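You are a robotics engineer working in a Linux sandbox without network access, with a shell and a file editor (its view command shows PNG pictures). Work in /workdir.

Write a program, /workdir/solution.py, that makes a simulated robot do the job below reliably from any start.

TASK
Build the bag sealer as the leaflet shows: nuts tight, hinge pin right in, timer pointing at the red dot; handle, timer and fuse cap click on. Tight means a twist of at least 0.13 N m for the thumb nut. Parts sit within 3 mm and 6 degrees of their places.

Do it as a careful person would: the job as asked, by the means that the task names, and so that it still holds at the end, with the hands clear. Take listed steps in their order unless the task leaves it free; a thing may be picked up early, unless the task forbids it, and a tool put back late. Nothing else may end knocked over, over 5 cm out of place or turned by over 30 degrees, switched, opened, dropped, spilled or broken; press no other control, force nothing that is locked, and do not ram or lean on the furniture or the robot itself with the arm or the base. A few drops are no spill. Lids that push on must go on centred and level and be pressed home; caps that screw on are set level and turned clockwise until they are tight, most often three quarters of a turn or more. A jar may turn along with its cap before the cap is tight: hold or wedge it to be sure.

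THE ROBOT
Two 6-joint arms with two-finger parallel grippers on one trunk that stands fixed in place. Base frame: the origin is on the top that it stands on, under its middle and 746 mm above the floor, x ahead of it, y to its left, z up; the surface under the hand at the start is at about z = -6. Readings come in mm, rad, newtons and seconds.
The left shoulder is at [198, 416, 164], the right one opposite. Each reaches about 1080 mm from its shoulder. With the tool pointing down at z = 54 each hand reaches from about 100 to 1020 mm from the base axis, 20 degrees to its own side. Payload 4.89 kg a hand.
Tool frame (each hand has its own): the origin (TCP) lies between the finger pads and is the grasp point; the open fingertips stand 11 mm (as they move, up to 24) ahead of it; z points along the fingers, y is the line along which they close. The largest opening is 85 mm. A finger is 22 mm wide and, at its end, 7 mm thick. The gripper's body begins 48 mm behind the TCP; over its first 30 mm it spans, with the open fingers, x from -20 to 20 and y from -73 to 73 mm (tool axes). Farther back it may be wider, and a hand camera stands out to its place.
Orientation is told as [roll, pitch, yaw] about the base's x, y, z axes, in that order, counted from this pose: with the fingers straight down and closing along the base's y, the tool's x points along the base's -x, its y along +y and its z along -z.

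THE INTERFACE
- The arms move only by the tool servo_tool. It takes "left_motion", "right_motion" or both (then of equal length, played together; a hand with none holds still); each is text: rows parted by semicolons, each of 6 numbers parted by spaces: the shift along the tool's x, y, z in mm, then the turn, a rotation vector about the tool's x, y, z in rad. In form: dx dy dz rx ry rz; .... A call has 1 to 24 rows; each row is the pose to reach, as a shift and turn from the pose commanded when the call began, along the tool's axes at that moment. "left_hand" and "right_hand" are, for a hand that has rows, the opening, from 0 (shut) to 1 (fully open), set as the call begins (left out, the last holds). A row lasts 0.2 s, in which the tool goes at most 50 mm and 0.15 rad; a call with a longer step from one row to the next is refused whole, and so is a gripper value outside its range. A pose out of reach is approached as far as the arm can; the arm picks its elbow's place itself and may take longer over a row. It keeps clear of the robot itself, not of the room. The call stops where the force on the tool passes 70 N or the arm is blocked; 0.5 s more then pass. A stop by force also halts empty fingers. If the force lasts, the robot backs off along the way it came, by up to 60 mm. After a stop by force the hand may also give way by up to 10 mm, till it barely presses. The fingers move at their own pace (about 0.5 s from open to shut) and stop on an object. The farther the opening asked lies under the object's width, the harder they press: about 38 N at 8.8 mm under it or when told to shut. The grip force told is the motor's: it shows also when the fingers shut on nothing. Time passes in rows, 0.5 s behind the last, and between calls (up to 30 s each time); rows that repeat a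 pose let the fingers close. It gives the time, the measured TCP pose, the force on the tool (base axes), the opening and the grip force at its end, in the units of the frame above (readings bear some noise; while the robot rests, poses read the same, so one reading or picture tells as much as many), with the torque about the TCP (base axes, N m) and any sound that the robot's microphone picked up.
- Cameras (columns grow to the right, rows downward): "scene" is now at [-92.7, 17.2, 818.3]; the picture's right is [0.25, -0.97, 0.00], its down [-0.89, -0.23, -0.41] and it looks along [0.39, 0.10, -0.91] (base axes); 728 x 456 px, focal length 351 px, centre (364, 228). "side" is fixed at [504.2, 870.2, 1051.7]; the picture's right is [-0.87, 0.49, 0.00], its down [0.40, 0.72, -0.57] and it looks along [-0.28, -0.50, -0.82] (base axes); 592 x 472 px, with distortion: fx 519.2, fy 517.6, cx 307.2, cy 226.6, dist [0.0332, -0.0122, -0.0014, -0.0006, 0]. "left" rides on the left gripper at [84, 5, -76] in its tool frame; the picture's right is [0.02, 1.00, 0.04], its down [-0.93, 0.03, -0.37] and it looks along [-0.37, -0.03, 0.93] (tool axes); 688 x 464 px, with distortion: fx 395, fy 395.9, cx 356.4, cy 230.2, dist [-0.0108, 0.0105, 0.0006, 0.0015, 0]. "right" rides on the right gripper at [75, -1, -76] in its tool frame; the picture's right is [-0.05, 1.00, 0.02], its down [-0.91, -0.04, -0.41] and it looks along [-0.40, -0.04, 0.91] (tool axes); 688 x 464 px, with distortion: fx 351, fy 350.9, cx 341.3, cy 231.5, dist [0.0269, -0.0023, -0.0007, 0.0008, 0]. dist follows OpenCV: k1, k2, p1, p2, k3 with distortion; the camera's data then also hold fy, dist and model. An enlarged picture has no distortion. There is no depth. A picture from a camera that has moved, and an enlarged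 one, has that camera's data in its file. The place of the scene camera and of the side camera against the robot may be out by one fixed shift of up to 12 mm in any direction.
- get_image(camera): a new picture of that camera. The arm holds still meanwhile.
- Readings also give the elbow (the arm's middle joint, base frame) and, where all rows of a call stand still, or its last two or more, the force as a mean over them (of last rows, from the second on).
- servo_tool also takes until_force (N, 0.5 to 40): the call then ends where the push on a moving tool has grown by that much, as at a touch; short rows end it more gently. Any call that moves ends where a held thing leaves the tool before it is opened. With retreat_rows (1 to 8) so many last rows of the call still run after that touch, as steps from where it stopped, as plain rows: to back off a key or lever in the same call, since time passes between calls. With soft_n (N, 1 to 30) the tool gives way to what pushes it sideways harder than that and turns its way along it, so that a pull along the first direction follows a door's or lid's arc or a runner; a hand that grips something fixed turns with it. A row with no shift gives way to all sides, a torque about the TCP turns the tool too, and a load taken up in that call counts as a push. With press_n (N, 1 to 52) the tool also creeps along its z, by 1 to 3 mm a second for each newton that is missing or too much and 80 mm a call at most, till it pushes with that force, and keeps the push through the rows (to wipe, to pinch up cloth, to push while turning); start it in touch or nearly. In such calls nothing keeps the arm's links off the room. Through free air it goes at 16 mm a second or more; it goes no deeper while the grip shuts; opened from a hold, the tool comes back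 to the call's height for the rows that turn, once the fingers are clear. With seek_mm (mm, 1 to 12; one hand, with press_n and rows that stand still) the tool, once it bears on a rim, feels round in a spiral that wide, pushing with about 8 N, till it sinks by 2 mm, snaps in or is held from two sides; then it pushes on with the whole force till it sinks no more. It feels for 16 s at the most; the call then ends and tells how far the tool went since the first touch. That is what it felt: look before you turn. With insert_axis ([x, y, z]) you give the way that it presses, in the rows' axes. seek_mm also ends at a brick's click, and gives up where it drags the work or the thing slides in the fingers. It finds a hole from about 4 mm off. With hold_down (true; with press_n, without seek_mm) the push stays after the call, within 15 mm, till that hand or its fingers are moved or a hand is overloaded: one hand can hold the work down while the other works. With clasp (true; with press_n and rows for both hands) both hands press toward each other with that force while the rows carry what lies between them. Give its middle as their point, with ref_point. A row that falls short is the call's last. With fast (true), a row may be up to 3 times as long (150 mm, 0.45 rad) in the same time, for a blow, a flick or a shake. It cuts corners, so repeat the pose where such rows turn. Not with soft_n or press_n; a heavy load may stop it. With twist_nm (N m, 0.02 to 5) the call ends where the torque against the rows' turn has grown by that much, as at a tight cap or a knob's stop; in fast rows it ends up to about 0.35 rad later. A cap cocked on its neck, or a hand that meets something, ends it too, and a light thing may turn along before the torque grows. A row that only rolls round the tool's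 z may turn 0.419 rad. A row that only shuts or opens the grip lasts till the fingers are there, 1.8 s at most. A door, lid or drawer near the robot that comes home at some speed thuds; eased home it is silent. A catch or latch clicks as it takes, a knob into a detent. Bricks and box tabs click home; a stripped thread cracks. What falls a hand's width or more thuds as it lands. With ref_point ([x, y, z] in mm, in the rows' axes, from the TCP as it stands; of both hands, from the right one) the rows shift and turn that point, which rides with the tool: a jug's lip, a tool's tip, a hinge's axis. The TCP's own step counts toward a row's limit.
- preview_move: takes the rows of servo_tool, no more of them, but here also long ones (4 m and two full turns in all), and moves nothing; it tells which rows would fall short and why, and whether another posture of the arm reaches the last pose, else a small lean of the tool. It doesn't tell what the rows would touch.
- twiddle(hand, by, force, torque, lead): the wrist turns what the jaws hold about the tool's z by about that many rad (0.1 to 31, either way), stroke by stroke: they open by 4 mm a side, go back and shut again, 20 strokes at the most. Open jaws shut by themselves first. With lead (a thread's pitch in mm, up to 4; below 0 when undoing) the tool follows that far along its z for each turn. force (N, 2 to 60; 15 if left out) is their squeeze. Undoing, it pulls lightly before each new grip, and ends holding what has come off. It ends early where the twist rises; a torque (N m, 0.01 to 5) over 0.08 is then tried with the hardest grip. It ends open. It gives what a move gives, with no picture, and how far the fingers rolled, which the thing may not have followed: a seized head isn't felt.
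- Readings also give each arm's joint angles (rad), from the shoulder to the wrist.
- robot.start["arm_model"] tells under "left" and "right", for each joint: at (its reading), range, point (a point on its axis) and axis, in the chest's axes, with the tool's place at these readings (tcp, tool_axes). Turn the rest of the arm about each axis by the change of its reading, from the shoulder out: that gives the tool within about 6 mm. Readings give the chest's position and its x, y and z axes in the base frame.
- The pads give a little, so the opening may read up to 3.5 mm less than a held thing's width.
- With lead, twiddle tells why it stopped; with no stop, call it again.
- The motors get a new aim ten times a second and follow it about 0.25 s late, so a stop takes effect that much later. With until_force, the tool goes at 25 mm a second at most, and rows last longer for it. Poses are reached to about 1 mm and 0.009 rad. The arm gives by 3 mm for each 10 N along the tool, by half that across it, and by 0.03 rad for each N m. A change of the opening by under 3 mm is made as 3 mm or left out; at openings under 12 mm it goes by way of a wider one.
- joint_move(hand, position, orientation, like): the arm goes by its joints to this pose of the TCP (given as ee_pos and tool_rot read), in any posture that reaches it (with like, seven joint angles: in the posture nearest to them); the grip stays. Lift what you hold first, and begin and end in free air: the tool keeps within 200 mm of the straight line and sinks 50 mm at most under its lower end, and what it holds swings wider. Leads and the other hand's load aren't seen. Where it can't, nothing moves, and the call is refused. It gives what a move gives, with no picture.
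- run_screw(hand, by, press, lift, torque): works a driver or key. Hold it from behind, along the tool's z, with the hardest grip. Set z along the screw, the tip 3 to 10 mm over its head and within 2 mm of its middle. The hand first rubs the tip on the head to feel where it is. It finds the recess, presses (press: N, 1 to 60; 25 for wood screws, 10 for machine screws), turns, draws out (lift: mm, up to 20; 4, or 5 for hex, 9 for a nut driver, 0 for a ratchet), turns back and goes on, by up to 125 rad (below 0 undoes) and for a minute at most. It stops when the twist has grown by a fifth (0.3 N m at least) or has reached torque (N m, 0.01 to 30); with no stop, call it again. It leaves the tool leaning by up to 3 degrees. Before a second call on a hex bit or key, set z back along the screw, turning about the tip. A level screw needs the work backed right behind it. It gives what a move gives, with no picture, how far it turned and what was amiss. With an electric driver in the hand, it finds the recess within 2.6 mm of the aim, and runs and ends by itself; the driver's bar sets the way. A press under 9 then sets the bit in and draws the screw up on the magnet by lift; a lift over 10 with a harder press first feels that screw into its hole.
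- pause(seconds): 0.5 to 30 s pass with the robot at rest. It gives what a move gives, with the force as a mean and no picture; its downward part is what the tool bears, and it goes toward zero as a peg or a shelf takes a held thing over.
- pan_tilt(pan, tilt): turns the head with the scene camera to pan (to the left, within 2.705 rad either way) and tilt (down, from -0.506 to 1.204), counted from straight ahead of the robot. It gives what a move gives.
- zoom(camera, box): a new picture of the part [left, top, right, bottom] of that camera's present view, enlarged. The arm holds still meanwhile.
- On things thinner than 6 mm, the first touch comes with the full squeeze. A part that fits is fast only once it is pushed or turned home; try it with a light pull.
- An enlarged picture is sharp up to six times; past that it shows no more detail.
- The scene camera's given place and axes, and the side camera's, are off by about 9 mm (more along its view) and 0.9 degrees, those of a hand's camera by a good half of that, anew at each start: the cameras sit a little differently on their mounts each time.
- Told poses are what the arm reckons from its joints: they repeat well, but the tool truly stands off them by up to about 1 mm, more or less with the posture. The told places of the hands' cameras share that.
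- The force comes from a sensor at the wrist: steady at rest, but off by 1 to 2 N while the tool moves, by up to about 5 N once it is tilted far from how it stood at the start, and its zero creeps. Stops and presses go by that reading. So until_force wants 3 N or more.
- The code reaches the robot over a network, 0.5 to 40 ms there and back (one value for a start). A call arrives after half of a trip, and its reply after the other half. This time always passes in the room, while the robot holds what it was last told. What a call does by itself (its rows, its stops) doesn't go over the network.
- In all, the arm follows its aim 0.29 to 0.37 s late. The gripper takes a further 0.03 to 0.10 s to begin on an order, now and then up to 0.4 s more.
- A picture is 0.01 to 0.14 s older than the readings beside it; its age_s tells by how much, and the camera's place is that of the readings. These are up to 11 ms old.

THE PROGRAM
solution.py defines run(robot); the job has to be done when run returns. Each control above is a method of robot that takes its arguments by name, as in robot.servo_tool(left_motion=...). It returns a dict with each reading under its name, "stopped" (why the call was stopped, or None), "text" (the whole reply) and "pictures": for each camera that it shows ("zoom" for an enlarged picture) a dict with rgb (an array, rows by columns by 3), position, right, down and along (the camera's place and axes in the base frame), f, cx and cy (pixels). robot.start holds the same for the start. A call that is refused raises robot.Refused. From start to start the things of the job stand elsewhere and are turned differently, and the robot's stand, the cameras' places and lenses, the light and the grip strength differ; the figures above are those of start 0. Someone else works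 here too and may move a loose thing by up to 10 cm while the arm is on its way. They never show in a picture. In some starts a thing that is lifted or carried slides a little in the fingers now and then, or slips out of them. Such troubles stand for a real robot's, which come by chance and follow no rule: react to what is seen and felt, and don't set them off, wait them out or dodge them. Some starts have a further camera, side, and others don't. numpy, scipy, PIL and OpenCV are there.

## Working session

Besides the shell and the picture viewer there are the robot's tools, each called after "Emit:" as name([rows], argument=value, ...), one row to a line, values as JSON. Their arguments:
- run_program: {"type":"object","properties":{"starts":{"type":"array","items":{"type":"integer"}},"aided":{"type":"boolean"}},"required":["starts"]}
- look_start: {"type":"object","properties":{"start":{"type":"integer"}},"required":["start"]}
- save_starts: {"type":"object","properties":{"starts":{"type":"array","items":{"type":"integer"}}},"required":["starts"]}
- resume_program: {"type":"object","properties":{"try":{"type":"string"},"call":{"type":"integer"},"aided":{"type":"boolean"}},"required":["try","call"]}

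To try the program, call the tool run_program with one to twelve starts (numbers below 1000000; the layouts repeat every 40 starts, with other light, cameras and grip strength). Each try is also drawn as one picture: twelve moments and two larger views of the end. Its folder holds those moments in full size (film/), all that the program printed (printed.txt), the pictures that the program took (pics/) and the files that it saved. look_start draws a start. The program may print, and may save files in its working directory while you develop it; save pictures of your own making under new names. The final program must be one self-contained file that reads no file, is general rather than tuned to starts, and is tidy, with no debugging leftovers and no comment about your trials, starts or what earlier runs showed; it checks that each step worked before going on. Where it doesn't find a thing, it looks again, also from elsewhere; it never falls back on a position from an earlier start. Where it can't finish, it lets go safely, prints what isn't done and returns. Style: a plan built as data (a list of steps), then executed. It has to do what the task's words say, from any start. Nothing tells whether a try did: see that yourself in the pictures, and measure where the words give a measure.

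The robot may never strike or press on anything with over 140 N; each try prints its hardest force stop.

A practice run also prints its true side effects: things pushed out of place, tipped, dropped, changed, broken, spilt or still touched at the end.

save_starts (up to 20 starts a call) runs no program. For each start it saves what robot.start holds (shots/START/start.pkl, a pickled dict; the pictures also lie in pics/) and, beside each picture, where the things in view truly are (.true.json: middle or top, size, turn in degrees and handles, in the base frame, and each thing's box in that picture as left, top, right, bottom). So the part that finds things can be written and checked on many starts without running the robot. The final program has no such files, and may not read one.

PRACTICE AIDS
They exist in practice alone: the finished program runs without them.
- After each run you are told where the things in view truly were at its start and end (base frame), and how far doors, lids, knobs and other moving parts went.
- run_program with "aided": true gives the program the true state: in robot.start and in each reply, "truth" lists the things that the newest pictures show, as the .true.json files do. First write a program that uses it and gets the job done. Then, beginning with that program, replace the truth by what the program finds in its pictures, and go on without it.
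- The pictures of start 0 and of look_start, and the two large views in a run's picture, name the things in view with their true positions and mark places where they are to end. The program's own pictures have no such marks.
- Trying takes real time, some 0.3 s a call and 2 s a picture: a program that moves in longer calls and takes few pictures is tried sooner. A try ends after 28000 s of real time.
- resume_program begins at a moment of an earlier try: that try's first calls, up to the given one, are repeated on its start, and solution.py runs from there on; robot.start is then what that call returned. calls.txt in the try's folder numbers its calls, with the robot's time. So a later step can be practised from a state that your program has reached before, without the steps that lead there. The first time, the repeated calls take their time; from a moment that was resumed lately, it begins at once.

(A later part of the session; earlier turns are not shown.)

```bash
cd /workdir && cat src/f_rig.py
```

```text
# ---------------------------------------------------------------- moving and looking

FULL_GAP = 85.0
ROW_SHIFT, ROW_TURN, ROWS_PER_CALL = 44.0, 0.14, 24
LEAST_STEP = np.array([1, 1, 1, 0.009, 0.009, 0.009])       # the arm makes no smaller step along any base axis
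PARKING = [np.array([swing, lift, bend, lift + bend, PI / 2, 0.0])
           for swing in (-2.3, -1.8, -1.4, -1.0, -0.7, -0.45, -0.2, 0.05, 0.3, 0.6)
           for lift, bend in ((0.0, 1.75), (-0.3, 1.95), (-0.25, 1.6), (0.25, 1.5))]
HEIGHTS = (0, 130, 180, 240, 330)
FAR_AWAY = np.array([[0.0, 0.0, -1000.0, 1.0]])


def opened(width, extra):
    return int(round(max(width + extra, 13)))


def between(start, goal, share):
    step = inverse(start) @ goal
    return start @ shift(*share * place_of(step)) @ turn(share * turn_of(step))


def straight(start, goal, stride=ROW_SHIFT, swing=ROW_TURN):
    step = inverse(start) @ goal
    count = int(max(norm(place_of(step)) / stride, norm(turn_of(step)) / swing)) + 1
    return [between(start, goal, (i + 1) / count) for i in range(count)]


class Rig:
    """The robot: its readings, its cameras, and moves that keep clear of the room."""

    def __init__(self, robot):
        self.robot, self.now = robot, robot.start
        pictures = robot.start["pictures"]
        self.lenses = {name: Lens(pictures[name]) for name in ("scene", *HANDS)}
        self.mounts = {hand: inverse(self.pose(hand)) @ told_pose(pictures[hand]) for hand in HANDS}
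        self.aims = {hand: self.pose(hand) for hand in HANDS}
        self.clicks = 0
        self.loads = {hand: NO_BALLS for hand in HANDS}
        self.clutter, self.dice = FAR_AWAY, np.random.default_rng(0)
        self.scene = View(pictures["scene"], self.lenses["scene"], balls=self.own_balls())
        self.table = find_table(self.scene)
        self.leaflet = find_leaflet(self.scene, self.table)

    # readings

    def call(self, control, **arguments):
        try:
            reply = getattr(self.robot, control)(**arguments)
        except self.robot.Refused as refusal:
            raise Trouble(f"{control} was refused: {refusal}") from refusal
        if "left_ee_pos" in reply:
            self.now = reply
            heard = " ".join(line for line in reply["text"].split("\n") if line.startswith("heard"))
            self.clicks += heard.count("snap") + heard.count("click") - heard.count("pop")
        return reply

    def pose(self, hand):
        roll, pitch, yaw = self.now[hand + "_tool_rot"]
        return self.lenses[hand].base @ tool_pose(self.now[hand + "_ee_pos"], yaw, pitch, roll)

    def joints(self, hand):
        return np.delete(self.now[hand + "_joint angles"], 2)

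    def gap(self, hand):
        return self.now[hand + "_finger_gap"]

    def holds(self, hand):
        return self.gap(hand) > 1.5 and self.now[hand + "_grip_force"] > 2

    def force(self, hand):
        return np.array(self.now[hand + "_contact_force"])

    # pictures

    def mount(self, hand):
        return self.mounts[hand] @ self.lenses[hand].error

    def aimed(self, hand, point, distance, yaw, pitch=0.0):
        """The tool pose from which the hand's camera looks straight at the point."""
        pose = tool_pose((0, 0, 0), yaw, pitch)
        return shift(*point - apply(pose @ self.mount(hand), (0, 0, distance))) @ pose

    def pixels(self, hand, pose, points):
        lens = self.lenses[hand]
        local = apply(inverse(pose @ self.mount(hand)), points)
        return lens.centre + lens.focal * local[:, :2] / np.maximum(local[:, 2:], 1.0)

    def frames(self, hand, pose, points):
        """Which points would be in the picture from this tool pose."""
        pixels = self.pixels(hand, pose, points)
        return ((pixels > 8) & (pixels < self.lenses[hand].size - 8)).all(1)

    def look(self, hand, points=None, border=6.0):
        """A picture by the hand's camera, enlarged to the given points and a border round them."""
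        lens = self.lenses[hand]
        blinds = [(finger_shape(self.gap(side), 0.8), self.pose(side)) for side in HANDS]
        balls = np.vstack([self.bulk(OTHER[hand]), self.balls(hand)[:TRUNK_BALLS]])
        if points is None:
            return View(self.call("get_image", camera=hand)["pictures"][hand], lens, blinds, balls)
        points = (np.reshape(points, (-1, 1, 3)) + border * np.vstack([np.eye(3), -np.eye(3)])).reshape(-1, 3)
        pixels = np.clip(self.pixels(hand, self.pose(hand), points), 0, lens.size)
        half = lens.size * np.clip((np.ptp(pixels, axis=0) / lens.size).max(), 1 / 6, 1) / 2
        middle = np.clip((pixels.min(0) + pixels.max(0)) / 2, half, lens.size - half)
        box = [int(round(v)) for v in (*(middle - half), *(middle + half))]
        return View(self.call("zoom", camera=hand, box=box)["pictures"]["zoom"], lens, blinds, balls)

    # clearance

    def balls(self, hand, joints=None, load=None):
        eye = place_of(self.mounts[hand])
        extras = [(0, side * y, z, r) for y, z, r in ((18, 6, 18), (30, -22, 24), (46, -60, 28)) for side in (-1, 1)]
        extras += [(*eye + (7, 0, -16), 28), (55, 0, -118, 22)]
        extras = np.vstack([extras, self.loads[hand] if load is None else load])
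        return arm_balls(hand, self.joints(hand) if joints is None else joints, extras)

    def bulk(self, hand, joints=None):
        """The balls of the mast and of this arm without its fingers: what blocks the other hand's sight."""
        balls = self.balls(hand, joints, NO_BALLS)
        return np.vstack([MAST, np.delete(balls, sum(LINK_BALLS) + np.arange(4), 0)])

    def sweep(self, hand, poses):
        joints = [joints_for(hand, pose) for pose in poses]
        return np.vstack([NO_BALLS] + [self.balls(hand, q) for q in joints if q is not None])

    def own_balls(self):
        return np.vstack([MAST] + [self.balls(hand) for hand in HANDS]) + (0, 0, 0, 12)

    def room_gap(self, balls):
        """How clear one arm is of the walls, the leaflet, the mast and itself, and its links of the table."""
        moving = balls[sum(LINK_BALLS[:2]) + 2:]
        local = apply(inverse(self.table), moving[:, :3])
        walls = np.minimum(-local[:, 0], local[:, 1] + TABLE_WIDTH / 2) - moving[:, 3]
        links = balls[TRUNK_BALLS:sum(LINK_BALLS)]
        return min(walls.min() - 15, (links[:, 2] - links[:, 3]).min() - self.table[2, 3] - 15, ball_gap(links, self.clutter),
                   solid_gap(moving, LEAFLET_STAND.solids[0], self.leaflet),
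                   ball_gap(moving, MAST), ball_gap(balls[HAND_BALLS:], balls[:TRUNK_BALLS]) - 28)

    @cached_property
    def berths(self):
        """For each arm, the joint angles and balls of the postures in which it may wait."""
        postures = {hand: [(joints, self.balls(hand, joints, NO_BALLS)) for joints in PARKING] for hand in HANDS}
        return {hand: [posture for posture in postures[hand] if self.room_gap(posture[1]) > 25] for hand in HANDS}

    def ease(self, hand, poses, load=None):
        """The least clearance of the arm in these poses, if the other arm is put where it suits."""
        joints = [joints_for(hand, pose) for pose in poses]
        if any(q is None for q in joints) or np.ptp([q[5] for q in joints]) > 4:
            return -100.0
        balls = [self.balls(hand, q, load) for q in joints]
        least, apart = min(40.0, *map(self.room_gap, balls)), -100.0
        for _, other in self.berths[OTHER[hand]]:
            apart = max(apart, ball_gap(np.vstack(balls), other) - 15)
            if apart >= least:
                break
        return min(least, apart)

    def ways(self, hand, goal, detours):
        """Ways to the goal: up, across by the joints and down; then so many with a chance bend in them."""
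        start = self.pose(hand)
        folds = [(height, fold * np.array([0, -1, 1, 0, 0, 0]), 0.5) for height in HEIGHTS for fold in (0, 0.3, -0.3)]
        for _ in range(detours):
            swing, lift, bend, roll = self.dice.uniform(-1, 1, 4) * (0.7, 0.7, 0.7, 1.5)
            folds.append((self.dice.choice(HEIGHTS), np.array([swing, lift, bend, lift + bend, 0, roll]), self.dice.random()))
        for height, fold, share in folds:
            ends = [raised(pose, max(0.0, self.table[2, 3] + height - pose[2, 3])) for pose in (start, goal)]
            first, last = (joints_for(hand, pose) for pose in ends)
            if last is None or (first is None and height > 0):
                continue
            first = self.joints(hand) if first is None else first
            via = first + share * (last - first) + fold
            knots = [start] + [pose_for(hand, joints) for a, b in ((first, via), (via, last))
                               for joints in np.linspace(a, b, int(np.abs(b - a).max() / 0.13) + 2)[:-1]] + [ends[1], goal]
            knots[1] = ends[0]
            yield [pose for a, b in zip(knots, knots[1:]) if not np.allclose(a, b) for pose in straight(a, b)] or [goal]

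    def route(self, hand, goal, avoid=FAR_AWAY, detours=0):
        """The clearest of some ways to the goal: its spare clearance, its poses and the balls that it sweeps."""
        best, here, last = (-np.inf, None, None), self.balls(hand), joints_for(hand, goal)
        if last is None:
            return best
        wanted = min(20, self.room_gap(here) - 3, self.room_gap(self.balls(hand, last)) - 3)
        apart, ends = min(25, ball_gap(here, avoid) - 3), np.array([self.pose(hand)[:2, 3], goal[:2, 3]])
        for poses in self.ways(hand, goal, detours):
            clear, swept = np.inf, [here]
            for index, pose in enumerate(poses):
                joints = joints_for(hand, pose)
                if joints is not None:
                    swept.append(self.balls(hand, joints))
                    clear = min(clear, self.room_gap(swept[-1]) - wanted, ball_gap(swept[-1], avoid) - apart)
                    if norm(ends - pose[:2, 3]).min() > 8:
                        clear = min(clear, ball_gap(swept[-1], self.clutter) - 12)
                elif index > 1:
                    clear = -np.inf
                if clear <= best[0]:
                    break
            else:
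                best = clear, poses, np.vstack(swept)
            if best[0] >= 0:
                break
        return best

    def make_way(self, hand, needed, insist=True):
        """Put this arm where it is clear of the balls that the other one needs, which may first have to give way."""
        present, other = ball_gap(self.balls(hand), needed), OTHER[hand]
        if present > 30:
            return
        options = []
        for joints, _ in self.berths[hand]:
            joints = np.r_[joints[:5], np.clip(self.joints(hand)[5], -2.8, 2.8)]
            balls = self.balls(hand, joints)
            if self.room_gap(balls) > 20 and ball_gap(balls, needed) > present + 3:
                effort = 15 * np.abs(joints - self.joints(hand)).max()
                options.append((min(ball_gap(balls, needed), 110) - effort, pose_for(hand, joints)))
        berths = [pose for _, pose in sorted(options, key=lambda option: -option[0])[:6]]
        for detours, pose in itertools.product((0, 40), berths):
            clear, poses, _ = self.route(hand, pose, self.balls(other), detours)
            if clear >= 0:
                return self.follow(hand, poses)
        if berths and insist:
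            clear, _, swept = self.route(hand, berths[0], detours=40)
            if clear > -12:
                self.make_way(other, swept, False)
                self.make_way(hand, needed, False)

    # moves

    def send(self, hand, poses, gap=None, **options):
        """One call that leads the tool through these poses."""
        back = inverse(self.aims[hand])
        rows = [np.r_[place_of(back @ pose), turn_of(back @ pose)] for pose in poses]
        arguments = {hand + "_motion": "; ".join(" ".join(f"{v:.5f}" for v in row) for row in rows), **options}
        if gap is not None:
            arguments[hand + "_hand"] = float(np.clip(gap / FULL_GAP, 0, 1))
        reply = self.call("servo_tool", **arguments)
        lag = offset(self.pose(hand), poses[-1])
        if reply["stopped"] or "now the measured" in reply["text"]:
            lag[:] = 0
        play = LEAST_STEP * (0.7 + 0.4 * max(norm(self.force(hand)) - 2, 0))
        self.aims[hand] = nudged(self.pose(hand), np.clip(lag, -play, play))
        if any(len(self.loads[side]) and not self.holds(side) for side in HANDS):
            raise Trouble("it has slipped out of the fingers")
        return reply

    def follow(self, hand, poses, gap=None, settle=0):
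        """Lead the tool through free air along these poses."""
        poses = list(poses) + [poses[-1]] * settle
        while poses:
            rows = straight(self.aims[hand], poses[0], 49, 0.148) + poses[1:]
            reply = self.send(hand, rows[:ROWS_PER_CALL], gap)
            if reply["stopped"]:
                raise Trouble(f"the {hand} arm was {reply['stopped'].split(';')[0]}")
            if norm(place_of(rows[:ROWS_PER_CALL][-1]) - place_of(self.pose(hand))) > 8:
                raise Trouble(f"the {hand} arm fell short of its way")
            poses = rows[ROWS_PER_CALL:]

    def travel(self, hand, goal, gap=None, then=(), settle=2, alone=False):
        """Go to the goal by a clear way. Unless this arm moves alone, the other first clears it and the poses to follow."""
        clear, poses, swept = self.route(hand, goal, detours=60)
        if clear < -12:
            raise Trouble(f"the {hand} arm has no clear way")
        if not alone:
            self.make_way(OTHER[hand], np.vstack([swept, self.sweep(hand, then)]))
        if ball_gap(swept, self.balls(OTHER[hand])) < 20:
            clear, poses, _ = self.route(hand, goal, self.balls(OTHER[hand]), 80)
            if clear < -18:
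                raise Trouble("the arms are in each other's way")
        self.follow(hand, poses, gap, settle)

    def withdraw(self, hand):
        """Bring the arm to one of its waiting postures, high over the table."""
        for index in self.dice.permutation(len(self.berths[hand])):
            joints = self.berths[hand][index][0]
            if -1.2 < joints[0] < 0.1:
                clear, poses, _ = self.route(hand, pose_for(hand, joints), self.balls(OTHER[hand]), 15)
                if clear >= 0:
                    return self.follow(hand, poses)

    def move(self, hand, goal, gap=None, stride=ROW_SHIFT, settle=0):
        self.follow(hand, straight(self.aims[hand], goal, stride), gap, settle)

    def land(self, hand, goal, point, slack):
        """Bring a point that rides with the tool to where the goal has it, within the slack of each axis.

        The arm comes to rest anywhere within half a step of its aim, so an axis that is off is landed anew.
        """
        self.move(hand, goal, stride=15, settle=1)
        rider = shift(*apply(inverse(goal), point))
        for _ in range(10):
            miss = offset(self.pose(hand) @ rider, goal @ rider)
            miss *= np.abs(miss) > slack
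            if not miss.any():
                return
            aim = nudged(self.aims[hand], miss - 0.7 * np.clip(miss, -LEAST_STEP / 2, LEAST_STEP / 2))
            self.follow(hand, [nudged(aim, 2.4 * LEAST_STEP * (miss != 0)), aim])

    def push(self, hand, way, force, stride=2.0):
        """Go the given way unless the push against it grows to the force; tells how much of the way is left."""
        goal, start = shift(*way) @ self.aims[hand], place_of(self.pose(hand))
        rows = straight(self.aims[hand], goal, max(stride, norm(way) / (ROWS_PER_CALL - 1)))
        self.send(hand, rows, until_force=force)
        return norm(way) - (place_of(self.pose(hand)) - start) @ unit(way)

    def bear(self, hand, way, force, done):
        """Push ever harder along the way, giving in sideways, till done() or up to the force; then ease off."""
        zero = self.force(hand)
        for _ in range(30):
            load = self.force(hand) - zero
            if done() or -load @ way > force - 3:
                break
            if self.send(hand, [shift(*1.6 * way + 0.1 * (load - (load @ way) * way)) @ self.aims[hand]])["stopped"]:
                break
        self.send(hand, straight(self.aims[hand], self.pose(hand), 8))

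    def wiggle(self, hand, way):
        """Feel round in a small circle while going this much farther."""
        aim = shift(*way) @ self.aims[hand]
        self.send(hand, [shift(*aside) @ aim for aside in circle(0, unit(way), 1.3, 7)[0]] + [aim])

    def grip(self, hand, gap):
        self.send(hand, [self.aims[hand]] * 3, gap)
        return self.gap(hand)

    def release(self, hand, back=35):
        """Open the fingers a little and draw them back."""
        self.grip(hand, opened(self.gap(hand), 7))
        self.move(hand, self.aims[hand] @ shift(z=-back), stride=12)
```

```bash
cd /workdir && cat src/g_bench.py src/h_calibrate.py
```

```text
# ---------------------------------------------------------------- how the parts can be held

@dataclass(eq=False)
class Grasp:
    pose: np.ndarray        # of the tool, in the part's frame
    width: float
    cost: float


@dataclass(eq=False)
class Kind:
    name: str
    shape: Shape
    grasps: list
    twins: list             # the turns of its own frame that leave it the same
    foci: np.ndarray        # the places where it meets the body, to be looked at closely
    round: bool
    squeeze: float          # how far under its width the fingers are told to go

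    @property
    def spins(self):
        return len(self.twins) >= len(SPINS)


SPINS = [turn(angle * EZ) for angle in np.arange(24) * PI / 12]


def grasps_at(tips, back, across, width, cost):
    """The two grasps, with the camera on either side, whose fingers end at tips and close along across."""
    place = np.asarray(tips, float) + tip_depth(width) * back
    return [Grasp(frame(place, side * np.cross(across, back), -back), width, cost) for side in (1, -1)]


def long_grasps(k, middle, width, depths):
    """Grasps from above, near the middle of a long part; depths are (height of the fingertips, cost)."""
    return [grasp for x in (0, -14, 14, -28, 28) for z, cost in depths
            for grasp in grasps_at((k * middle + x, 0, z), EZ, EY, k * width, cost + abs(x) / 3)]


def side_grasps(k, middle, half_width, height):
    """Grasps of a long part that lies on its side."""
    return [grasp for x in (-28, 28) for side in (-1, 1)
            for grasp in grasps_at((k * middle + x, side * (2 - k * half_width), k * height / 2), side * EY, EZ, k * height, 0)]


def round_grasps(k, radius, low, high, centre, usual=0):
    """Grasps of a round part by its band from low to high, from all slopes, with the fingertips within its radius."""
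    radius, band, grasps = k * radius, k * np.linspace(low, high, 60), []
    for degrees in range(0, 181, 15):
        sin, cos = np.sin(np.radians(degrees)), np.cos(np.radians(degrees))
        beyond = min(radius - 1.3 - 11 * abs(cos), 5) if 20 < degrees < 160 else 0.0
        for z in np.arange(-7.5, band[-1] + 12, 1.5):
            depth, aside = beyond * sin + (band - z) * cos, beyond * cos - (band - z) * sin
            held = band[(depth > 0) & (np.abs(aside) < 10.5)]
            if len(held) and np.ptp(held) > 3.8 and depth.max() < 24:
                cost = (0.1 * abs(degrees - usual) + max(min(np.ptp(band), 11) - np.ptp(held), 0)
                        + 0.1 * abs(held.mean() - k * centre) + 0.1 * abs(depth.max() - 15))
                grasps += grasps_at((-beyond, 0, z), np.array([sin, 0, cos]), EY, 2 * radius, cost)
    return grasps


def catalogue(k):
    """The kinds of parts, for a set of k times the usual size."""
    same, either_way = [np.eye(4)], [np.eye(4), turn(PI * EZ)]

    def any_face(twins, height):
        return twins + [shift(z=k * height) @ turn(PI * EX) @ twin for twin in twins]

    eyelets = [grasp for x in (-110, 110) for grasp in grasps_at((k * x, 0, 1.2), EZ, EY, k * 13.7, 30)]
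    rows = [
        ("insulating bar", long_grasps(k, 0, 13.6, [(3, 0), (8, 9)]) + side_grasps(k, 0, 6.8, 11.7),
         any_face(either_way, 12), (-85, 85)),
        ("heating strip", long_grasps(k, 0, 5.6, [(-1.7, 0)]) + eyelets, either_way, (-110, 110)),
        ("non-stick cover", long_grasps(k, 0, 21, [(2, 0)]), either_way, (-70, 70)),
        ("clamp strip", long_grasps(k, 0, 13.8, [(0, 0), (1.3, 2)]) + side_grasps(k, 0, 6.9, 6),
         any_face(either_way, 6), (-75, 75)),
        ("pressure arm", long_grasps(k, -3, 19.8, [(12, 0)]) + side_grasps(k, -3, 9.9, 31.8), same, (-115, 120)),
        ("thumb nut", round_grasps(k, 8.75, 0.5, 11.5, 6), any_face(SPINS, 12), (0,)),
        ("ceramic fuse", round_grasps(k, 3.05, 0.5, 31.5, 16), any_face(SPINS, 32), (0,)),
        ("timer knob", round_grasps(k, 12.9, 0.5, 16, 8), same, (0,)),
        ("fuse cap", round_grasps(k, 10.35, 0.5, 22, 13), SPINS, (0,)),
        ("hinge pin", round_grasps(k, 7, 38.5, 51, 36, usual=90), SPINS, (0,)),
        ("arm handle", round_grasps(k, 17.95, 17, 26.6, 19), SPINS, (0,)),
    ]
    kinds = {}
    for name, grasps, twins, foci in rows:
        shape = SHAPES[name].scaled(k)
        kinds[name] = Kind(name, shape, grasps, twins, np.array([(k * x, 0, shape.middle[2]) for x in foci]),
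                           len(foci) == 1, 2.5 if shape.limp else 9.0)
    return kinds


@lru_cache(maxsize=None)
def hand_points(gap):
    """Points all over the fingers and the gripper's body, in the tool's frame."""
    points = [(x, y, -48) for x in (-20, 20) for y in np.linspace(-1, 1, 9) * (gap / 5 + 56)]
    for box in finger_boxes(gap):
        step = 3.7 if box[0, 1] < 15 else 10
        xs, ys = (np.linspace(low, high, int((high - low) / step) + 2) for low, high in box[:2])
        points += [(x, y, box[2, 1] - z) for x in xs for y in ys for z in (0, 5, 12, 24)
                   if z == 0 or x in box[0] or y in box[1]]
    return np.array(points + [(x, y, -55) for x in (65, 90, 115) for y in (-28, 0, 28)], float)


def clearance(points, things, enough=5.0):
    """How near the points come to the things (shape, pose)."""
    least = enough
    for shape, pose in things:
        local = apply(inverse(pose), points)
        near = (np.abs(local - shape.middle) < np.ptp(shape.corners, axis=0) / 2 + enough).all(1)
        if near.any():
            least = min(least, shape.distance(local[near]).min())
    return least


# ---------------------------------------------------------------- what is where

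@dataclass(eq=False)
class Part:
    kind: Kind
    local: np.ndarray       # its pose on what carries it
    carrier: str = "table"  # "table" while it lies loose, a hand, or "body" once it is fitted
    sag: float = 0.0
    hand: str = None        # the hand that works on it on the body
    tries: int = 0          # how often it was to be seated in the present grip
    shunned: list = field(default_factory=list)     # tool poses in which the fingers have been at it before


class Bench:
    """The body and the parts, as last seen."""

    def __init__(self, rig, body, scale):
        self.rig, self.body, self.scale, self.height = rig, body, scale, body[2, 3]
        self.shape, self.rough_shape = BODY.scaled(scale), ROUGH_BODY.scaled(scale)
        self.kinds, self.parts = catalogue(scale), []
        self.lost = {}          # by kind, where a part went missing
        self.boards = []        # balls round the places where parts were first found
        self.refresh()

    def on_body(self, points):
        return apply(self.body, self.scale * np.asarray(points, float))

    def seat(self, step):
        base = next((level(place_of(self.pose(part)), yaw_of(self.pose(part)))
                     for part in self.parts if part.kind.name == step.on), self.body)
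        return base @ resized(step.seat, self.scale)

    def carrier_pose(self, carrier):
        return self.rig.pose(carrier) if carrier in HANDS else self.body if carrier == "body" else np.eye(4)

    def pose(self, part):
        return self.carrier_pose(part.carrier) @ part.local

    def put(self, part, pose, carrier=None):
        part.carrier = carrier or part.carrier
        part.local = inverse(self.carrier_pose(part.carrier)) @ pose
        if part not in self.parts:
            self.parts.append(part)
        self.refresh()

    def forget(self, part):
        self.lost[part.kind.name] = place_of(self.pose(part))
        self.parts = [other for other in self.parts if other is not part]
        self.refresh()

    def missing(self, name):
        return sum(step.name == name for step in PLAN) - sum(part.kind.name == name for part in self.parts)

    def held(self, hand):
        return next((part for part in self.parts if part.carrier == hand), None)

    def things(self, but=None):
        """The body and all known parts, as (shape, pose)."""
        return [(self.shape, self.body)] + [(part.kind.shape, self.pose(part)) for part in self.parts if part is not but]

    def refresh(self):
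        """Tell the arms what they carry and what stands in their way."""
        body = [(x, y, 35, 48) for x in range(-120, 121, 40) for y in (-30, 30)] + [(125, 20, 85, 30)]
        clutter = [np.c_[self.on_body(np.array(body)[:, :3]), np.array(body)[:, 3]]]
        self.rig.loads = {hand: NO_BALLS for hand in HANDS}
        for part in self.parts:
            balls = part.kind.shape.balls()
            if part.carrier in HANDS:
                self.rig.loads[part.carrier] = np.c_[apply(part.local, balls[:, :3]), balls[:, 3]]
            else:
                clutter.append(np.c_[apply(self.pose(part), balls[:, :3]), balls[:, 3]])
        self.rig.clutter = np.vstack(clutter)
# ---------------------------------------------------------------- finding the body; the cameras' true seats

USUAL_SCALE = 0.96


def spot_body(view, table, leaflet):
    """About where the body stands in this view, either way round: the large blue oblong. Also how well it shows."""
    step, z = 6.0, table[2, 3] + 42
    grid = apply(table, plan_grid((-TABLE_DEPTH, 0), (-TABLE_WIDTH / 2, TABLE_WIDTH / 2), step, 42))
    seen = view.sees(grid, [(LEAFLET_STAND, leaflet)])
    if not seen.any():
        return Fit(table)
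    cold = -warmth(sample(view.tones(2), view.project(grid)))
    blue = (np.clip((cold - 0.4 * max(np.percentile(cold[seen], 99), 0.3)) * 6, -1, 1) * seen).astype(np.float32)
    cells = plan_grid((-180, 181), (-180, 181), step, 0)
    best = Fit(table)
    for yaw in np.radians(np.arange(0, 180, 4)):
        x, y = np.abs(cells @ heading(yaw)), np.abs(cells @ heading(yaw + PI / 2))
        inner, outer = (x < 146) & (y < 62), (x < 170) & (y < 86)
        score = cv2.filter2D(blue, -1, (1.4 * inner - 0.4 * outer) / inner.sum(), borderType=cv2.BORDER_CONSTANT)
        cell = np.unravel_index(score.argmax(), score.shape)
        if score[cell] > best.score:
            best = Fit(level((*grid[cell][:2], table[2, 3]), yaw + yaw_of(table)), float(score[cell]))
    return best


def easy_view(rig, hand, point, distance, yaw, pitch):
    """A tool pose that looks at the point from about this side, or None."""
    for aside in (0, 0.3, -0.3, 0.6, -0.6, 0.9, -0.9):
        pose = rig.aimed(hand, point, distance, yaw + aside, pitch)
        if rig.ease(hand, [pose]) > 15 and rig.route(hand, pose)[0] >= 0:
            return pose
    return None


def fit_body_roughly(bench, view, guess):
    """The body in this picture, from a guess that may be well off and the wrong way round."""
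    fits = []
    for start in (guess, guess @ turn(PI * EZ)):
        fitted = [(part.kind.shape, part.local) for part in bench.parts if part.carrier == "body"]
        pose = fit_edges(bench.rough_shape, start, [view], (20, 20, 20, 0.01, 0.01, 0.2), (14, 10, 7, 5, 3, 2), 4,
                         [(shape, start @ local) for shape, local in fitted]).pose
        fits.append(fit_edges(bench.shape, pose, [view], (9, 9, 9, 0.02, 0.02, 0.05), (4, 3, 2, 1, 0.5), 1.5,
                              [(shape, pose @ local) for shape, local in fitted]))
    return best_fit(fits)


def find_body(bench, hand):
    """Look for the body with the hand's camera: where it was, else where the head's camera shows it."""
    rig = bench.rig
    for side in (PI / 2, -PI / 2, 0, PI):
        pose = easy_view(rig, hand, bench.on_body((0, 0, DECK)), 330, yaw_of(bench.body) + side, 0.1)
        if pose is None:
            continue
        rig.travel(hand, pose, FULL_GAP)
        view = rig.look(hand)
        fit = fit_body_roughly(bench, view, spot_body(view, rig.table, rig.leaflet).pose)
        log("find_body", hand, fit.score, fit.count)  # DEV
        if fit.score > 0.35 and fit.count > 150:
            return fit.pose
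        scene = View(rig.call("get_image", camera="scene")["pictures"]["scene"], rig.lenses["scene"], balls=rig.own_balls())
        bench.body = max((spot_body(v, rig.table, rig.leaflet) for v in (view, scene)), key=lambda spot: spot.score).pose
        bench.refresh()
    raise Trouble("the sealer's body was not found")


STATIONS = [(0, 330, -PI / 2, 0.35), (40, 230, -PI / 2, -0.5), (40, 220, 0, -0.35), (40, 230, PI / 2, 0), (-40, 200, PI, 0)]
SPARE_STATIONS = [(0, 250, PI / 2, -0.45), (0, 320, PI / 2, 0.3), (0, 230, -PI / 2, 0), (0, 240, PI, -0.4), (0, 300, 0, 0.2)]
LANDMARKS = np.array([(-94, 20, 65), (46, -5, 65), (125, 20, 90), (-24, -39, 60), (86, 20, 65), (-127, -44, 70)], float)


def sight_body(bench, hand):
    """The camera's told pose and the body's landmarks as it sees them from here; None if they show badly."""
    view = bench.rig.look(hand)
    pose = fit_edges(bench.rough_shape, bench.body, [view], (20, 20, 20, 0.01, 0.01, 0.2), (14, 10, 7, 5, 3, 2), 4).pose
    views = [bench.rig.look(hand, apply(pose, bench.scale * np.array(point)), 48) for point in ((-80, 0, 65), (90, 10, 75))]
    fit = fit_edges(bench.shape, pose, views, (9, 9, 9, 0.03, 0.03, 0.03), (3, 2, 1, 0.5, 0.4, 0.4))
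    log("station", hand, fit.score, fit.count)  # DEV
    return (view.told, apply(inverse(view.pose) @ fit.pose, bench.scale * LANDMARKS)) if fit.score > 0.4 else None


def solve_camera(bench, sightings):
    """The camera's seat, the body's pose and its scale that make all sightings agree, and how far each is off."""
    def unpack(x):
        return shift(*x[:3]) @ turn(x[3:6]), level(place_of(bench.body) + x[6:9], yaw_of(bench.body) + x[9]), 1 + x[10]

    def misses(x):
        error, body, size = unpack(x)
        return np.ravel([apply(told @ error, size * seen) - apply(body, size * bench.scale * LANDMARKS)
                         for told, seen in sightings])

    result = least_squares(misses, np.zeros(11))
    error, body, size = unpack(result.x)
    return error, body, size * bench.scale, np.sqrt((result.fun.reshape(len(sightings), -1) ** 2).mean(1))


def calibrate(bench, hand):
    """Find how the hand's camera truly sits by looking at the body from all sides; gives the body's pose and scale."""
    rig = bench.rig
    for _ in range(3):
        bench.body = find_body(bench, hand)
        bench.refresh()
        sightings = []
        for stations in (STATIONS, SPARE_STATIONS):
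            poses = [easy_view(rig, hand, bench.on_body((x, 0, 60)), distance, yaw_of(bench.body) + yaw, pitch)
                     for x, distance, yaw, pitch in stations]
            for pose in sorted((pose for pose in poses if pose is not None), key=lambda pose: joints_for(hand, pose)[5],
                               reverse=bool(rig.joints(hand)[5] > 0)):
                rig.travel(hand, pose)
                sightings += filter(None, [sight_body(bench, hand)])
                if len(sightings) >= len(STATIONS):
                    error, body, scale, misses = solve_camera(bench, sightings)
                    log("cal", hand, place_of(error), scale, place_of(body), yaw_of(body), misses)  # DEV
                    if misses.max() < 0.33:
                        rig.lenses[hand].error = error
                        return body, scale
                    del sightings[misses.argmax()]
    raise Trouble(f"the {hand} camera's views of the body do not agree")


def set_up(rig):
    """Find the body and its size, and bring both hand cameras and both arms into agreement on it."""
    bench = Bench(rig, spot_body(rig.scene, rig.table, rig.leaflet).pose, USUAL_SCALE)
    (body, scale), (left_body, left_scale) = calibrate(bench, "right"), calibrate(bench, "left")
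    bench = Bench(rig, raised(body, DECK * (scale - left_scale) / 2), (scale + left_scale) / 2)
    left_body = raised(left_body, DECK * (left_scale - bench.scale))
    if norm(offset(left_body, bench.body) * (1, 1, 1, 150, 150, 150)) < 3:
        rig.lenses["left"].base = bench.body @ inverse(left_body)
        rig.aims["left"] = rig.lenses["left"].base @ rig.aims["left"]
    else:
        bench.body = left_body
    rig.table[2, 3] = bench.height
    bench.refresh()
    return bench
```

```bash
cd /workdir && cat src/i_measure.py src/i_search.py
```

```text
# ---------------------------------------------------------------- measuring a part

def resting(kind, pose):
    """The pose swung to the nearest in which the part lies square to the table."""
    up = pose[2, :3]
    faces = [EZ, -EZ] + ([unit(up * (1, 1, 0))] if kind.round else [EY, -EY])
    return swung(pose, apply(pose, kind.shape.middle), pose[:3, :3] @ max(faces, key=lambda face: face @ up), EZ)


def fit_part(kind, pose, views, blinds, reaches=(4, 2, 1, 0.5), sag=0.0):
    """Fit a part's model to the views. A lean too slight to show on so small a part is taken out."""
    slack, spacing = np.array([4, 4, 4, 0.15, 0.15, 0 if kind.round else 0.15]), 1.0 if kind.round else 1.5
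    fit = fit_edges(kind.shape, pose, views, slack, reaches, spacing, blinds, pose[:3, :3], sag)
    size = np.ptp(kind.shape.corners, axis=0)
    levers = np.maximum(np.roll(size, 1), np.roll(size, 2)) / 2
    leans = turn_of(inverse(fit.pose) @ resting(kind, fit.pose))
    slight = (levers < 23) & (np.abs(leans) * levers < 1.1)
    if kind.round:
        slight &= np.abs(fit.pose[2, :3]) < 0.5
    pose = fit.pose @ turned_about(np.eye(4), kind.shape.middle, leans * slight)
    slack[3:] *= ~slight
    return fit_edges(kind.shape, pose, views, slack, (0.8, 0.4, 0.35), spacing, blinds, pose[:3, :3], fit.sag)


def close_ups(bench, hand, kind, pose, border=6.0):
    """Enlarged pictures of the part: all of it, and the ends of a long one."""
    rig = bench.rig
    views = [rig.look(hand, apply(pose, kind.shape.corners), border)]
    if not kind.round:
        foci = apply(pose, kind.foci)
        views += [rig.look(hand, focus, border + 14 + kind.shape.corners[:, 1].max())
                  for focus in foci[rig.frames(hand, rig.pose(hand), foci)]]
    return views


def with_pointer(kind, pose, views):
    """The knob's pose, turned so that its x axis runs along its red pointer."""
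    if kind.name != "timer knob":
        return pose
    radius, _, top = kind.shape.corners.max(0)
    cells = plan_grid((-radius, radius), (-radius, radius), 0.2, 1.02 * top)
    cells = cells[norm(cells[..., :2]) < 0.88 * radius]
    points, spread, side = apply(pose, cells), np.zeros((2, 2)), np.zeros(2)
    for view in views:
        colours = np.log(sample(view.tones(1), view.project(points)) + 8)
        redness = colours[:, 0] - colours[:, 1]
        red = cells[(redness > np.median(redness) + 0.45) & view.sees(points, [(kind.shape, pose)]), :2]
        if len(red) > 150:
            spread, side = spread + len(red) * np.cov(red.T), side + red.sum(0)
    way = np.linalg.eigh(spread)[1][:, 1]
    way *= way @ side
    return pose @ turn(np.arctan2(way[1], way[0]) * EZ) if side.any() else pose
# ---------------------------------------------------------------- searching for loose parts

GREY, WHITE, DARK, BLUE, RED, YELLOW, EDGY, SPECK = range(8)
CELL = 2.0
SEARCHED = ((-TABLE_DEPTH + 10, -20), (-TABLE_WIDTH / 2 + 10, TABLE_WIDTH / 2 - 10))
SUPPORTS = (0, 8, 16)       # the table, a board on it, the rails on a board
SURVEY = [(x, y) for y, xs in ((-170, (-560, -385, -210)), (-380, (-210, -385, -560)),
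                               (170, (-560, -385, -210)), (380, (-210, -385, -560))) for x in xs]
OUTSKIRTS = [(x, y) for y, xs in ((0, (-600, -380)), (-270, (-300, -480, -690)), (-540, (-650, -400, -150)),
                                  (270, (-300, -480, -690)), (540, (-650, -400, -150))) for x in xs]


def ground_of(view, height):
    """Where the ray of every fourth pixel meets this height."""
    return view.on_level(plan_grid((1.5, view.size[1]), (1.5, view.size[0]), 4, 0)[..., 1::-1], height)


@lru_cache(maxsize=32)
def tints(view):
    """How much each pixel has of each tint, from 0 to 1, mostly against the wood around it."""
    def ramp(value, low, high):
        return np.clip((value - low) / (high - low), 0, 1)

    def around(image, low, high):
        return low + cv2.medianBlur(np.uint8(255 * ramp(image, low, high)), 81) * np.float32((high - low) / 255)

    colours = np.log(view.tones(0.7) + 8)
    light, red, yellow = colours.mean(2), colours[..., 0] - colours[..., 1], colours[..., 1] - colours[..., 2]
    warm, lighter = red + yellow, light - around(light, 2, 6)
    wood, smooth = around(warm, 0.33, 2), cv2.GaussianBlur(warm, (0, 0), 1.0)
    grey = ramp(wood - warm, 0.06 + 0.08 * wood, 0.14 + 0.25 * wood) * ramp(warm, -0.3, -0.15)
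    rim = np.sort([np.roll(smooth, step, (0, 1)) for step in np.rint(hoop(8)).astype(int)], 0)[2]
    slope = np.sqrt(sum(norm(change) ** 2 for change in np.gradient(np.log(view.tones(1.4) + 8), axis=(0, 1))))
    return np.float32([grey, grey * ramp(lighter, 0, 0.3), grey * ramp(lighter, 0.3, -0.1), ramp(warm, 0.15, -0.2),
                       ramp(red - around(red, -0.5, 1.5), 0.2, 0.4),
                       ramp(yellow - red - around(yellow - red, -0.5, 1.5), 0.1, 0.4),
                       ramp(slope - np.median(slope), 0.012, 0.04), ramp(rim - smooth, 0.05, 0.25) * ramp(warm, -0.3, -0.15)])


def spots(xs, ys):
    return np.array(list(itertools.product(np.ravel(xs), np.ravel(ys))), float)


def hoop(*radii):
    return np.vstack([circle(0, EZ, radius, 10)[0][:, :2] for radius in radii])


def oblong_look(tint, half_length, beside):
    stretches = np.linspace(-half_length + 5, half_length - 5, 18).reshape(3, 6)
    return ([(tint, True, spots(xs, 0)) for xs in stretches] + [(tint, False, spots(stretches[:, ::2], (-beside, beside))),
            (tint, False, spots((-half_length - 7, half_length + 7), (0, beside)))])


def blob_look(tint, within, beyond):
    return [(tint, True, hoop(within / 2)), (tint, True, hoop(within)), (tint, False, hoop(beyond))]


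ALONG = np.linspace(-85, 85, 8)
BAR_LOOK = oblong_look(WHITE, 93, 14)
COVER_LOOK = ([(EDGY, True, spots(ALONG, y)) for y in (-31.7, (-10, 10), 31.7)]
              + [(EDGY, True, spots(x, (-26, -18, 0, 18, 26))) for x in (-94, 94)]
              + [(EDGY, True, spots((-69, -65, 65, 69), (-24, 24))), (EDGY, False, spots(ALONG[2:6], (-23, 0, 23))),
                 (GREY, False, spots(ALONG[2:6], (-25, -12, 0, 12, 25)))])
STRIP_LOOK = oblong_look(GREY, 98, 8)[:4] + [(YELLOW, True, hoop(4.5) + (x, 0)) for x in (-105.5, 105.5)]
PIN_LOOK = [(YELLOW, True, hoop(4) + (18, 0)), (GREY, True, spots(np.arange(-22, 8, 4), 0)),
            (YELLOW, False, hoop(14) + (18, 0)), (GREY, False, spots((-36, -42, -48), 0))]
# How the kinds look from above, the plainest first: at what height, in which turns, and where tints are there or wanting.
LOOKS = {
    "pressure arm": [(25, range(0, 180, 3), oblong_look(BLUE, 134, 28))],
    "clamp strip": [(7, range(0, 180, 3), BAR_LOOK)],
    "insulating bar": [(11, range(0, 180, 3), BAR_LOOK)],
    "heating strip": [(1, np.arange(0, 180, 1.5), STRIP_LOOK)],
    "non-stick cover": [(3, range(0, 180, 2), COVER_LOOK)],
    "fuse cap": [(15, [0], blob_look(RED, 7, 22))],
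    "arm handle": [(25, [0], blob_look(DARK, 13, 27))],
    "timer knob": [(15, [0], blob_look(WHITE, 9.5, 21))],
    "hinge pin": [(7, range(0, 360, 15), PIN_LOOK)],
    "thumb nut": [(7, [0], blob_look(DARK, 6.5, 15))],
    "ceramic fuse": [(31, [0], blob_look(SPECK, 1.6, 7)), (3, range(0, 180, 15), oblong_look(SPECK, 16, 8))],
}


class Chart:
    """The tints of several pictures, laid together on a plan of the table or the body's top, without what is known."""

    def __init__(self, bench, views, on_body=False):
        self.table, self.size, self.masks, self.plans = bench.rig.table, bench.scale / USUAL_SCALE, {}, {}
        self.supports = (DECK * bench.scale + 4,) if on_body else SUPPORTS
        self.grid = plan_grid(*SEARCHED, CELL, 0)
        body, *known = bench.things()
        known += [(LEAFLET_STAND, bench.rig.leaflet @ shift(-12, side * 14)) for side in (-1, 1)]
        for view in views:
            points = ground_of(view, bench.height)
            seen = view.sees(points, known) & (view.sees(points, [body]) != on_body)
            self.masks[view] = cv2.resize(np.float32(ndimage.binary_erosion(seen)), tuple(view.size))

    def plan(self, tint, height):
        """The mean of the pictures' tint, for things at this height."""
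        if (tint, height) not in self.plans:
            total = np.zeros((*self.grid.shape[:2], 2), np.float32)
            for view, mask in self.masks.items():
                pixels = view.size * spots((0.3, 0.7), (0.3, 0.7))
                local = apply(inverse(self.table), view.on_level(pixels, self.table[2, 3] + height))
                warp = cv2.getPerspectiveTransform(np.float32(pixels), np.float32((local - self.grid[0, 0])[:, 1::-1] / CELL))
                total += cv2.warpPerspective(np.dstack([mask * tints(view)[tint], mask]), warp, self.grid.shape[1::-1])
            self.plans[tint, height] = total[..., 0] / (total[..., 1] + 0.05)
        return self.plans[tint, height]

    def matches(self, height, yaw, look):
        """The cells in which the plan has this look, and how clearly."""
        cells, product = None, 1.0
        for tint, wanted, points in look:
            plan, steps = self.plan(tint, height), np.rint(self.size * points @ turn(yaw * EZ)[:2, :2].T / CELL).astype(int)
            if cells is None:
                cells = np.argwhere(sum(np.roll(plan, -step, (0, 1)) for step in steps) > 0.3 * len(steps))
            share = plan[tuple(np.clip(cells[:, None] + steps, 0, np.array(plan.shape) - 1).T)].mean(0)
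            product = product * (0.04 + 0.96 * (share if wanted else (1 - share) ** 2))
            cells, product = cells[product > 0.45 ** len(look)], product[product > 0.45 ** len(look)]
        return cells, product ** (1 / len(look))

    def hints(self, name):
        """Where parts of this kind may lie, the likeliest first: level poses on their support."""
        found = [np.zeros((0, 5))]
        for (height, degrees, look), support in itertools.product(LOOKS[name], self.supports):
            for yaw in np.radians(degrees):
                cells, scores = self.matches(support + height, yaw, look)
                found.append(np.c_[scores, self.grid[tuple(cells.T)] + support * EZ, np.full(len(cells), yaw)])
        found = np.vstack(found)
        while len(found):
            score, *place, yaw = found[found[:, 0].argmax()]
            away = found[:, 1:4] - place
            reach = max(SHAPES[name].radius * 0.7, 12)
            found = found[(np.abs(away @ heading(yaw)) > reach) | (np.abs(away @ heading(yaw + PI / 2)) > 12)]
            yield score, self.table @ level(place, yaw)


def look_down(bench, point, distance=330):
    """Bring a free hand's camera over the point, or as near as it gets; tells which."""
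    rig, options = bench.rig, []
    inward = unit(apply(rig.table, (-TABLE_DEPTH / 2, 0, 0)) - point) * (1, 1, 0)
    for hand, short, pitch, yaw in itertools.product(HANDS, (0, 60, 120), (0.35, 0.0, -0.3), np.arange(12) * PI / 6):
        pose = rig.aimed(hand, point + short * inward, distance, yaw, pitch)
        joints = joints_for(hand, pose)
        if joints is not None and bench.held(hand) is None:
            effort = np.abs(joints - rig.joints(hand)).max() + 12 * max(joints[0] - 0.55, 0) + short / 30
            options.append((effort - 3 * pitch + 0.7 * abs(np.sin(yaw - yaw_of(rig.table))), hand, pose))
    for _, hand, pose in sorted(options, key=lambda option: option[0]):
        if rig.frames(hand, pose, [point]).all() and rig.ease(hand, [pose]) > 15 and rig.route(hand, pose)[0] >= 0:
            rig.travel(hand, pose, FULL_GAP, then=[raised(pose, -0.3 * distance)], settle=1)
            return hand
    raise Trouble("no hand's camera gets over the place")


def look_again(bench, hand, point, way):
    """Swing the hand round the point, along this level way if it can, for a view from another side."""
    rig = bench.rig
    poses = [turned_about(rig.pose(hand), point, angle * axis)
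             for axis in (np.cross(way, EZ), way) for angle in (0.55, -0.55, 0.35, -0.35)]
    for pose in sorted(poses, key=lambda pose: lean(pose) > 0.8):
        if rig.ease(hand, [pose]) > 15 and rig.route(hand, pose)[0] >= 0 and (
                ball_gap(rig.sweep(hand, [pose]), rig.clutter) > 10):
            return rig.travel(hand, pose, settle=1)


def rests(kind, hint):
    """The poses in which a part may lie at the hint's place."""
    if kind.round:
        turns = [np.eye(4), turn(PI * EX)] + [spin @ turn(PI / 2 * EY) for spin in SPINS[::2]]
    else:
        rolls = {round(grasp.pose[1, 2]) for grasp in kind.grasps}
        turns = [turn(yaw * EZ) @ turn(roll * PI / 2 * EX) for roll in rolls for yaw in (0, PI)[:1 + (len(kind.twins) == 1)]]
    poses = [turned @ shift(*-kind.shape.middle) for turned in turns]
    return [hint @ raised(pose, -apply(pose, kind.shape.corners)[:, 2].min()) for pose in poses]


def recognise(bench, kinds, hint, views):
    """The kind and the fit that best explain what the views show at the hint's place."""
    blinds, found = bench.things(), []
    for kind in kinds:
        rough = [fit_edges(kind.shape, pose, views, (6, 6, 6, 0.03, 0.03, 0.2), (7, 5, 3, 2, 1), 2, blinds)
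                 for pose in rests(kind, hint)]
        found += [(kind, fit_part(kind, fit.pose, views, blinds, (2, 1, 0.5), fit.sag)) for fit in sorted(rough, key=merit)[-4:]]
    log("  rivals", [(k.name[:4], round(float(f.pose[2, 2]), 1), round(float(f.score), 2), f.count) for k, f in sorted(found, key=lambda f: -merit(f[1]))[:5]])  # DEV
    kind, fit = max(found, key=lambda rival: merit(rival[1]) * (1 + 0.02 * rival[1].pose[2, 2]))
    fit.pose = with_pointer(kind, max((fit.pose @ twin for twin in kind.twins), key=lambda pose: pose[2, 2]), views)
    return kind, fit


def examine(bench, name, hint):
    """Look closely from two sides at a place where a part of this kind may lie, and note the part if it is there."""
    kinds = [bench.kinds[other] for other in LOOKS if LOOKS[other][0][2] is LOOKS[name][0][2]]
    pose = rests(bench.kinds[name], hint)[0]
    point = apply(pose, bench.kinds[name].shape.middle)
    hand = look_down(bench, point, 240 if kinds[0].round else 300)
    views = [bench.rig.look(hand, apply(pose, bench.kinds[name].shape.corners), 22)]
    kind, fit = recognise(bench, kinds, hint, views)
    if fit.score > 0.35:
        look_again(bench, hand, point, unit((fit.pose[:3, 2] + 0.2 * fit.pose[:3, 1]) * (1, 1, 0)))
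        kind, fit = recognise(bench, kinds, hint, views + close_ups(bench, hand, kind, fit.pose, 14))
    aside = norm((apply(fit.pose, kind.shape.middle) - point)[:2])
    low = apply(fit.pose, kind.shape.corners)[:, 2].min()
    log("EXAMINED", name, "->", kind.name, fit.score, fit.weakest, fit.count, "aside", aside, "low", low - bench.height, "up", fit.pose[2, :3], "sag", fit.sag)  # DEV
    if fit.score > 0.5 and aside < 14 and bench.height - 3 < low < hint[2, 3] + 22 and bench.missing(kind.name):
        bench.put(Part(kind, fit.pose, sag=fit.sag), fit.pose)


def take_stock(bench, views, on_body):
    """Examine what these pictures show of the parts that are missing."""
    for name in filter(bench.missing, LOOKS):
        for score, hint in itertools.islice(Chart(bench, views, on_body).hints(name), bench.missing(name) + 3):
            log("hint", name, score, place_of(hint))  # DEV
            if score > 0.52 and bench.missing(name) and clearance(apply(hint, [(0, 0, 5)]), bench.things()[1:]) > 0:
                with suppress(Trouble):
                    examine(bench, name, hint)


def search(bench, names):
    """Look for the missing parts of these kinds: where they got lost, then over the boards, then all over the table."""
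    rig = bench.rig
    rounds = [[(*bench.lost[name][:2] + aside, bench.height) for aside in hoop(60)[1::3]] for name in names if name in bench.lost]
    rounds += [apply(rig.table, [(x, y, 0) for x, y in stations]) for stations in (SURVEY, OUTSKIRTS)]
    for points in rounds:
        views = []
        for point in points:
            with suppress(Trouble):
                views.append(rig.look(look_down(bench, np.array(point))))
        for on_body in (False, True):
            take_stock(bench, views, on_body)
            if not any(map(bench.missing, names)):
                return
```

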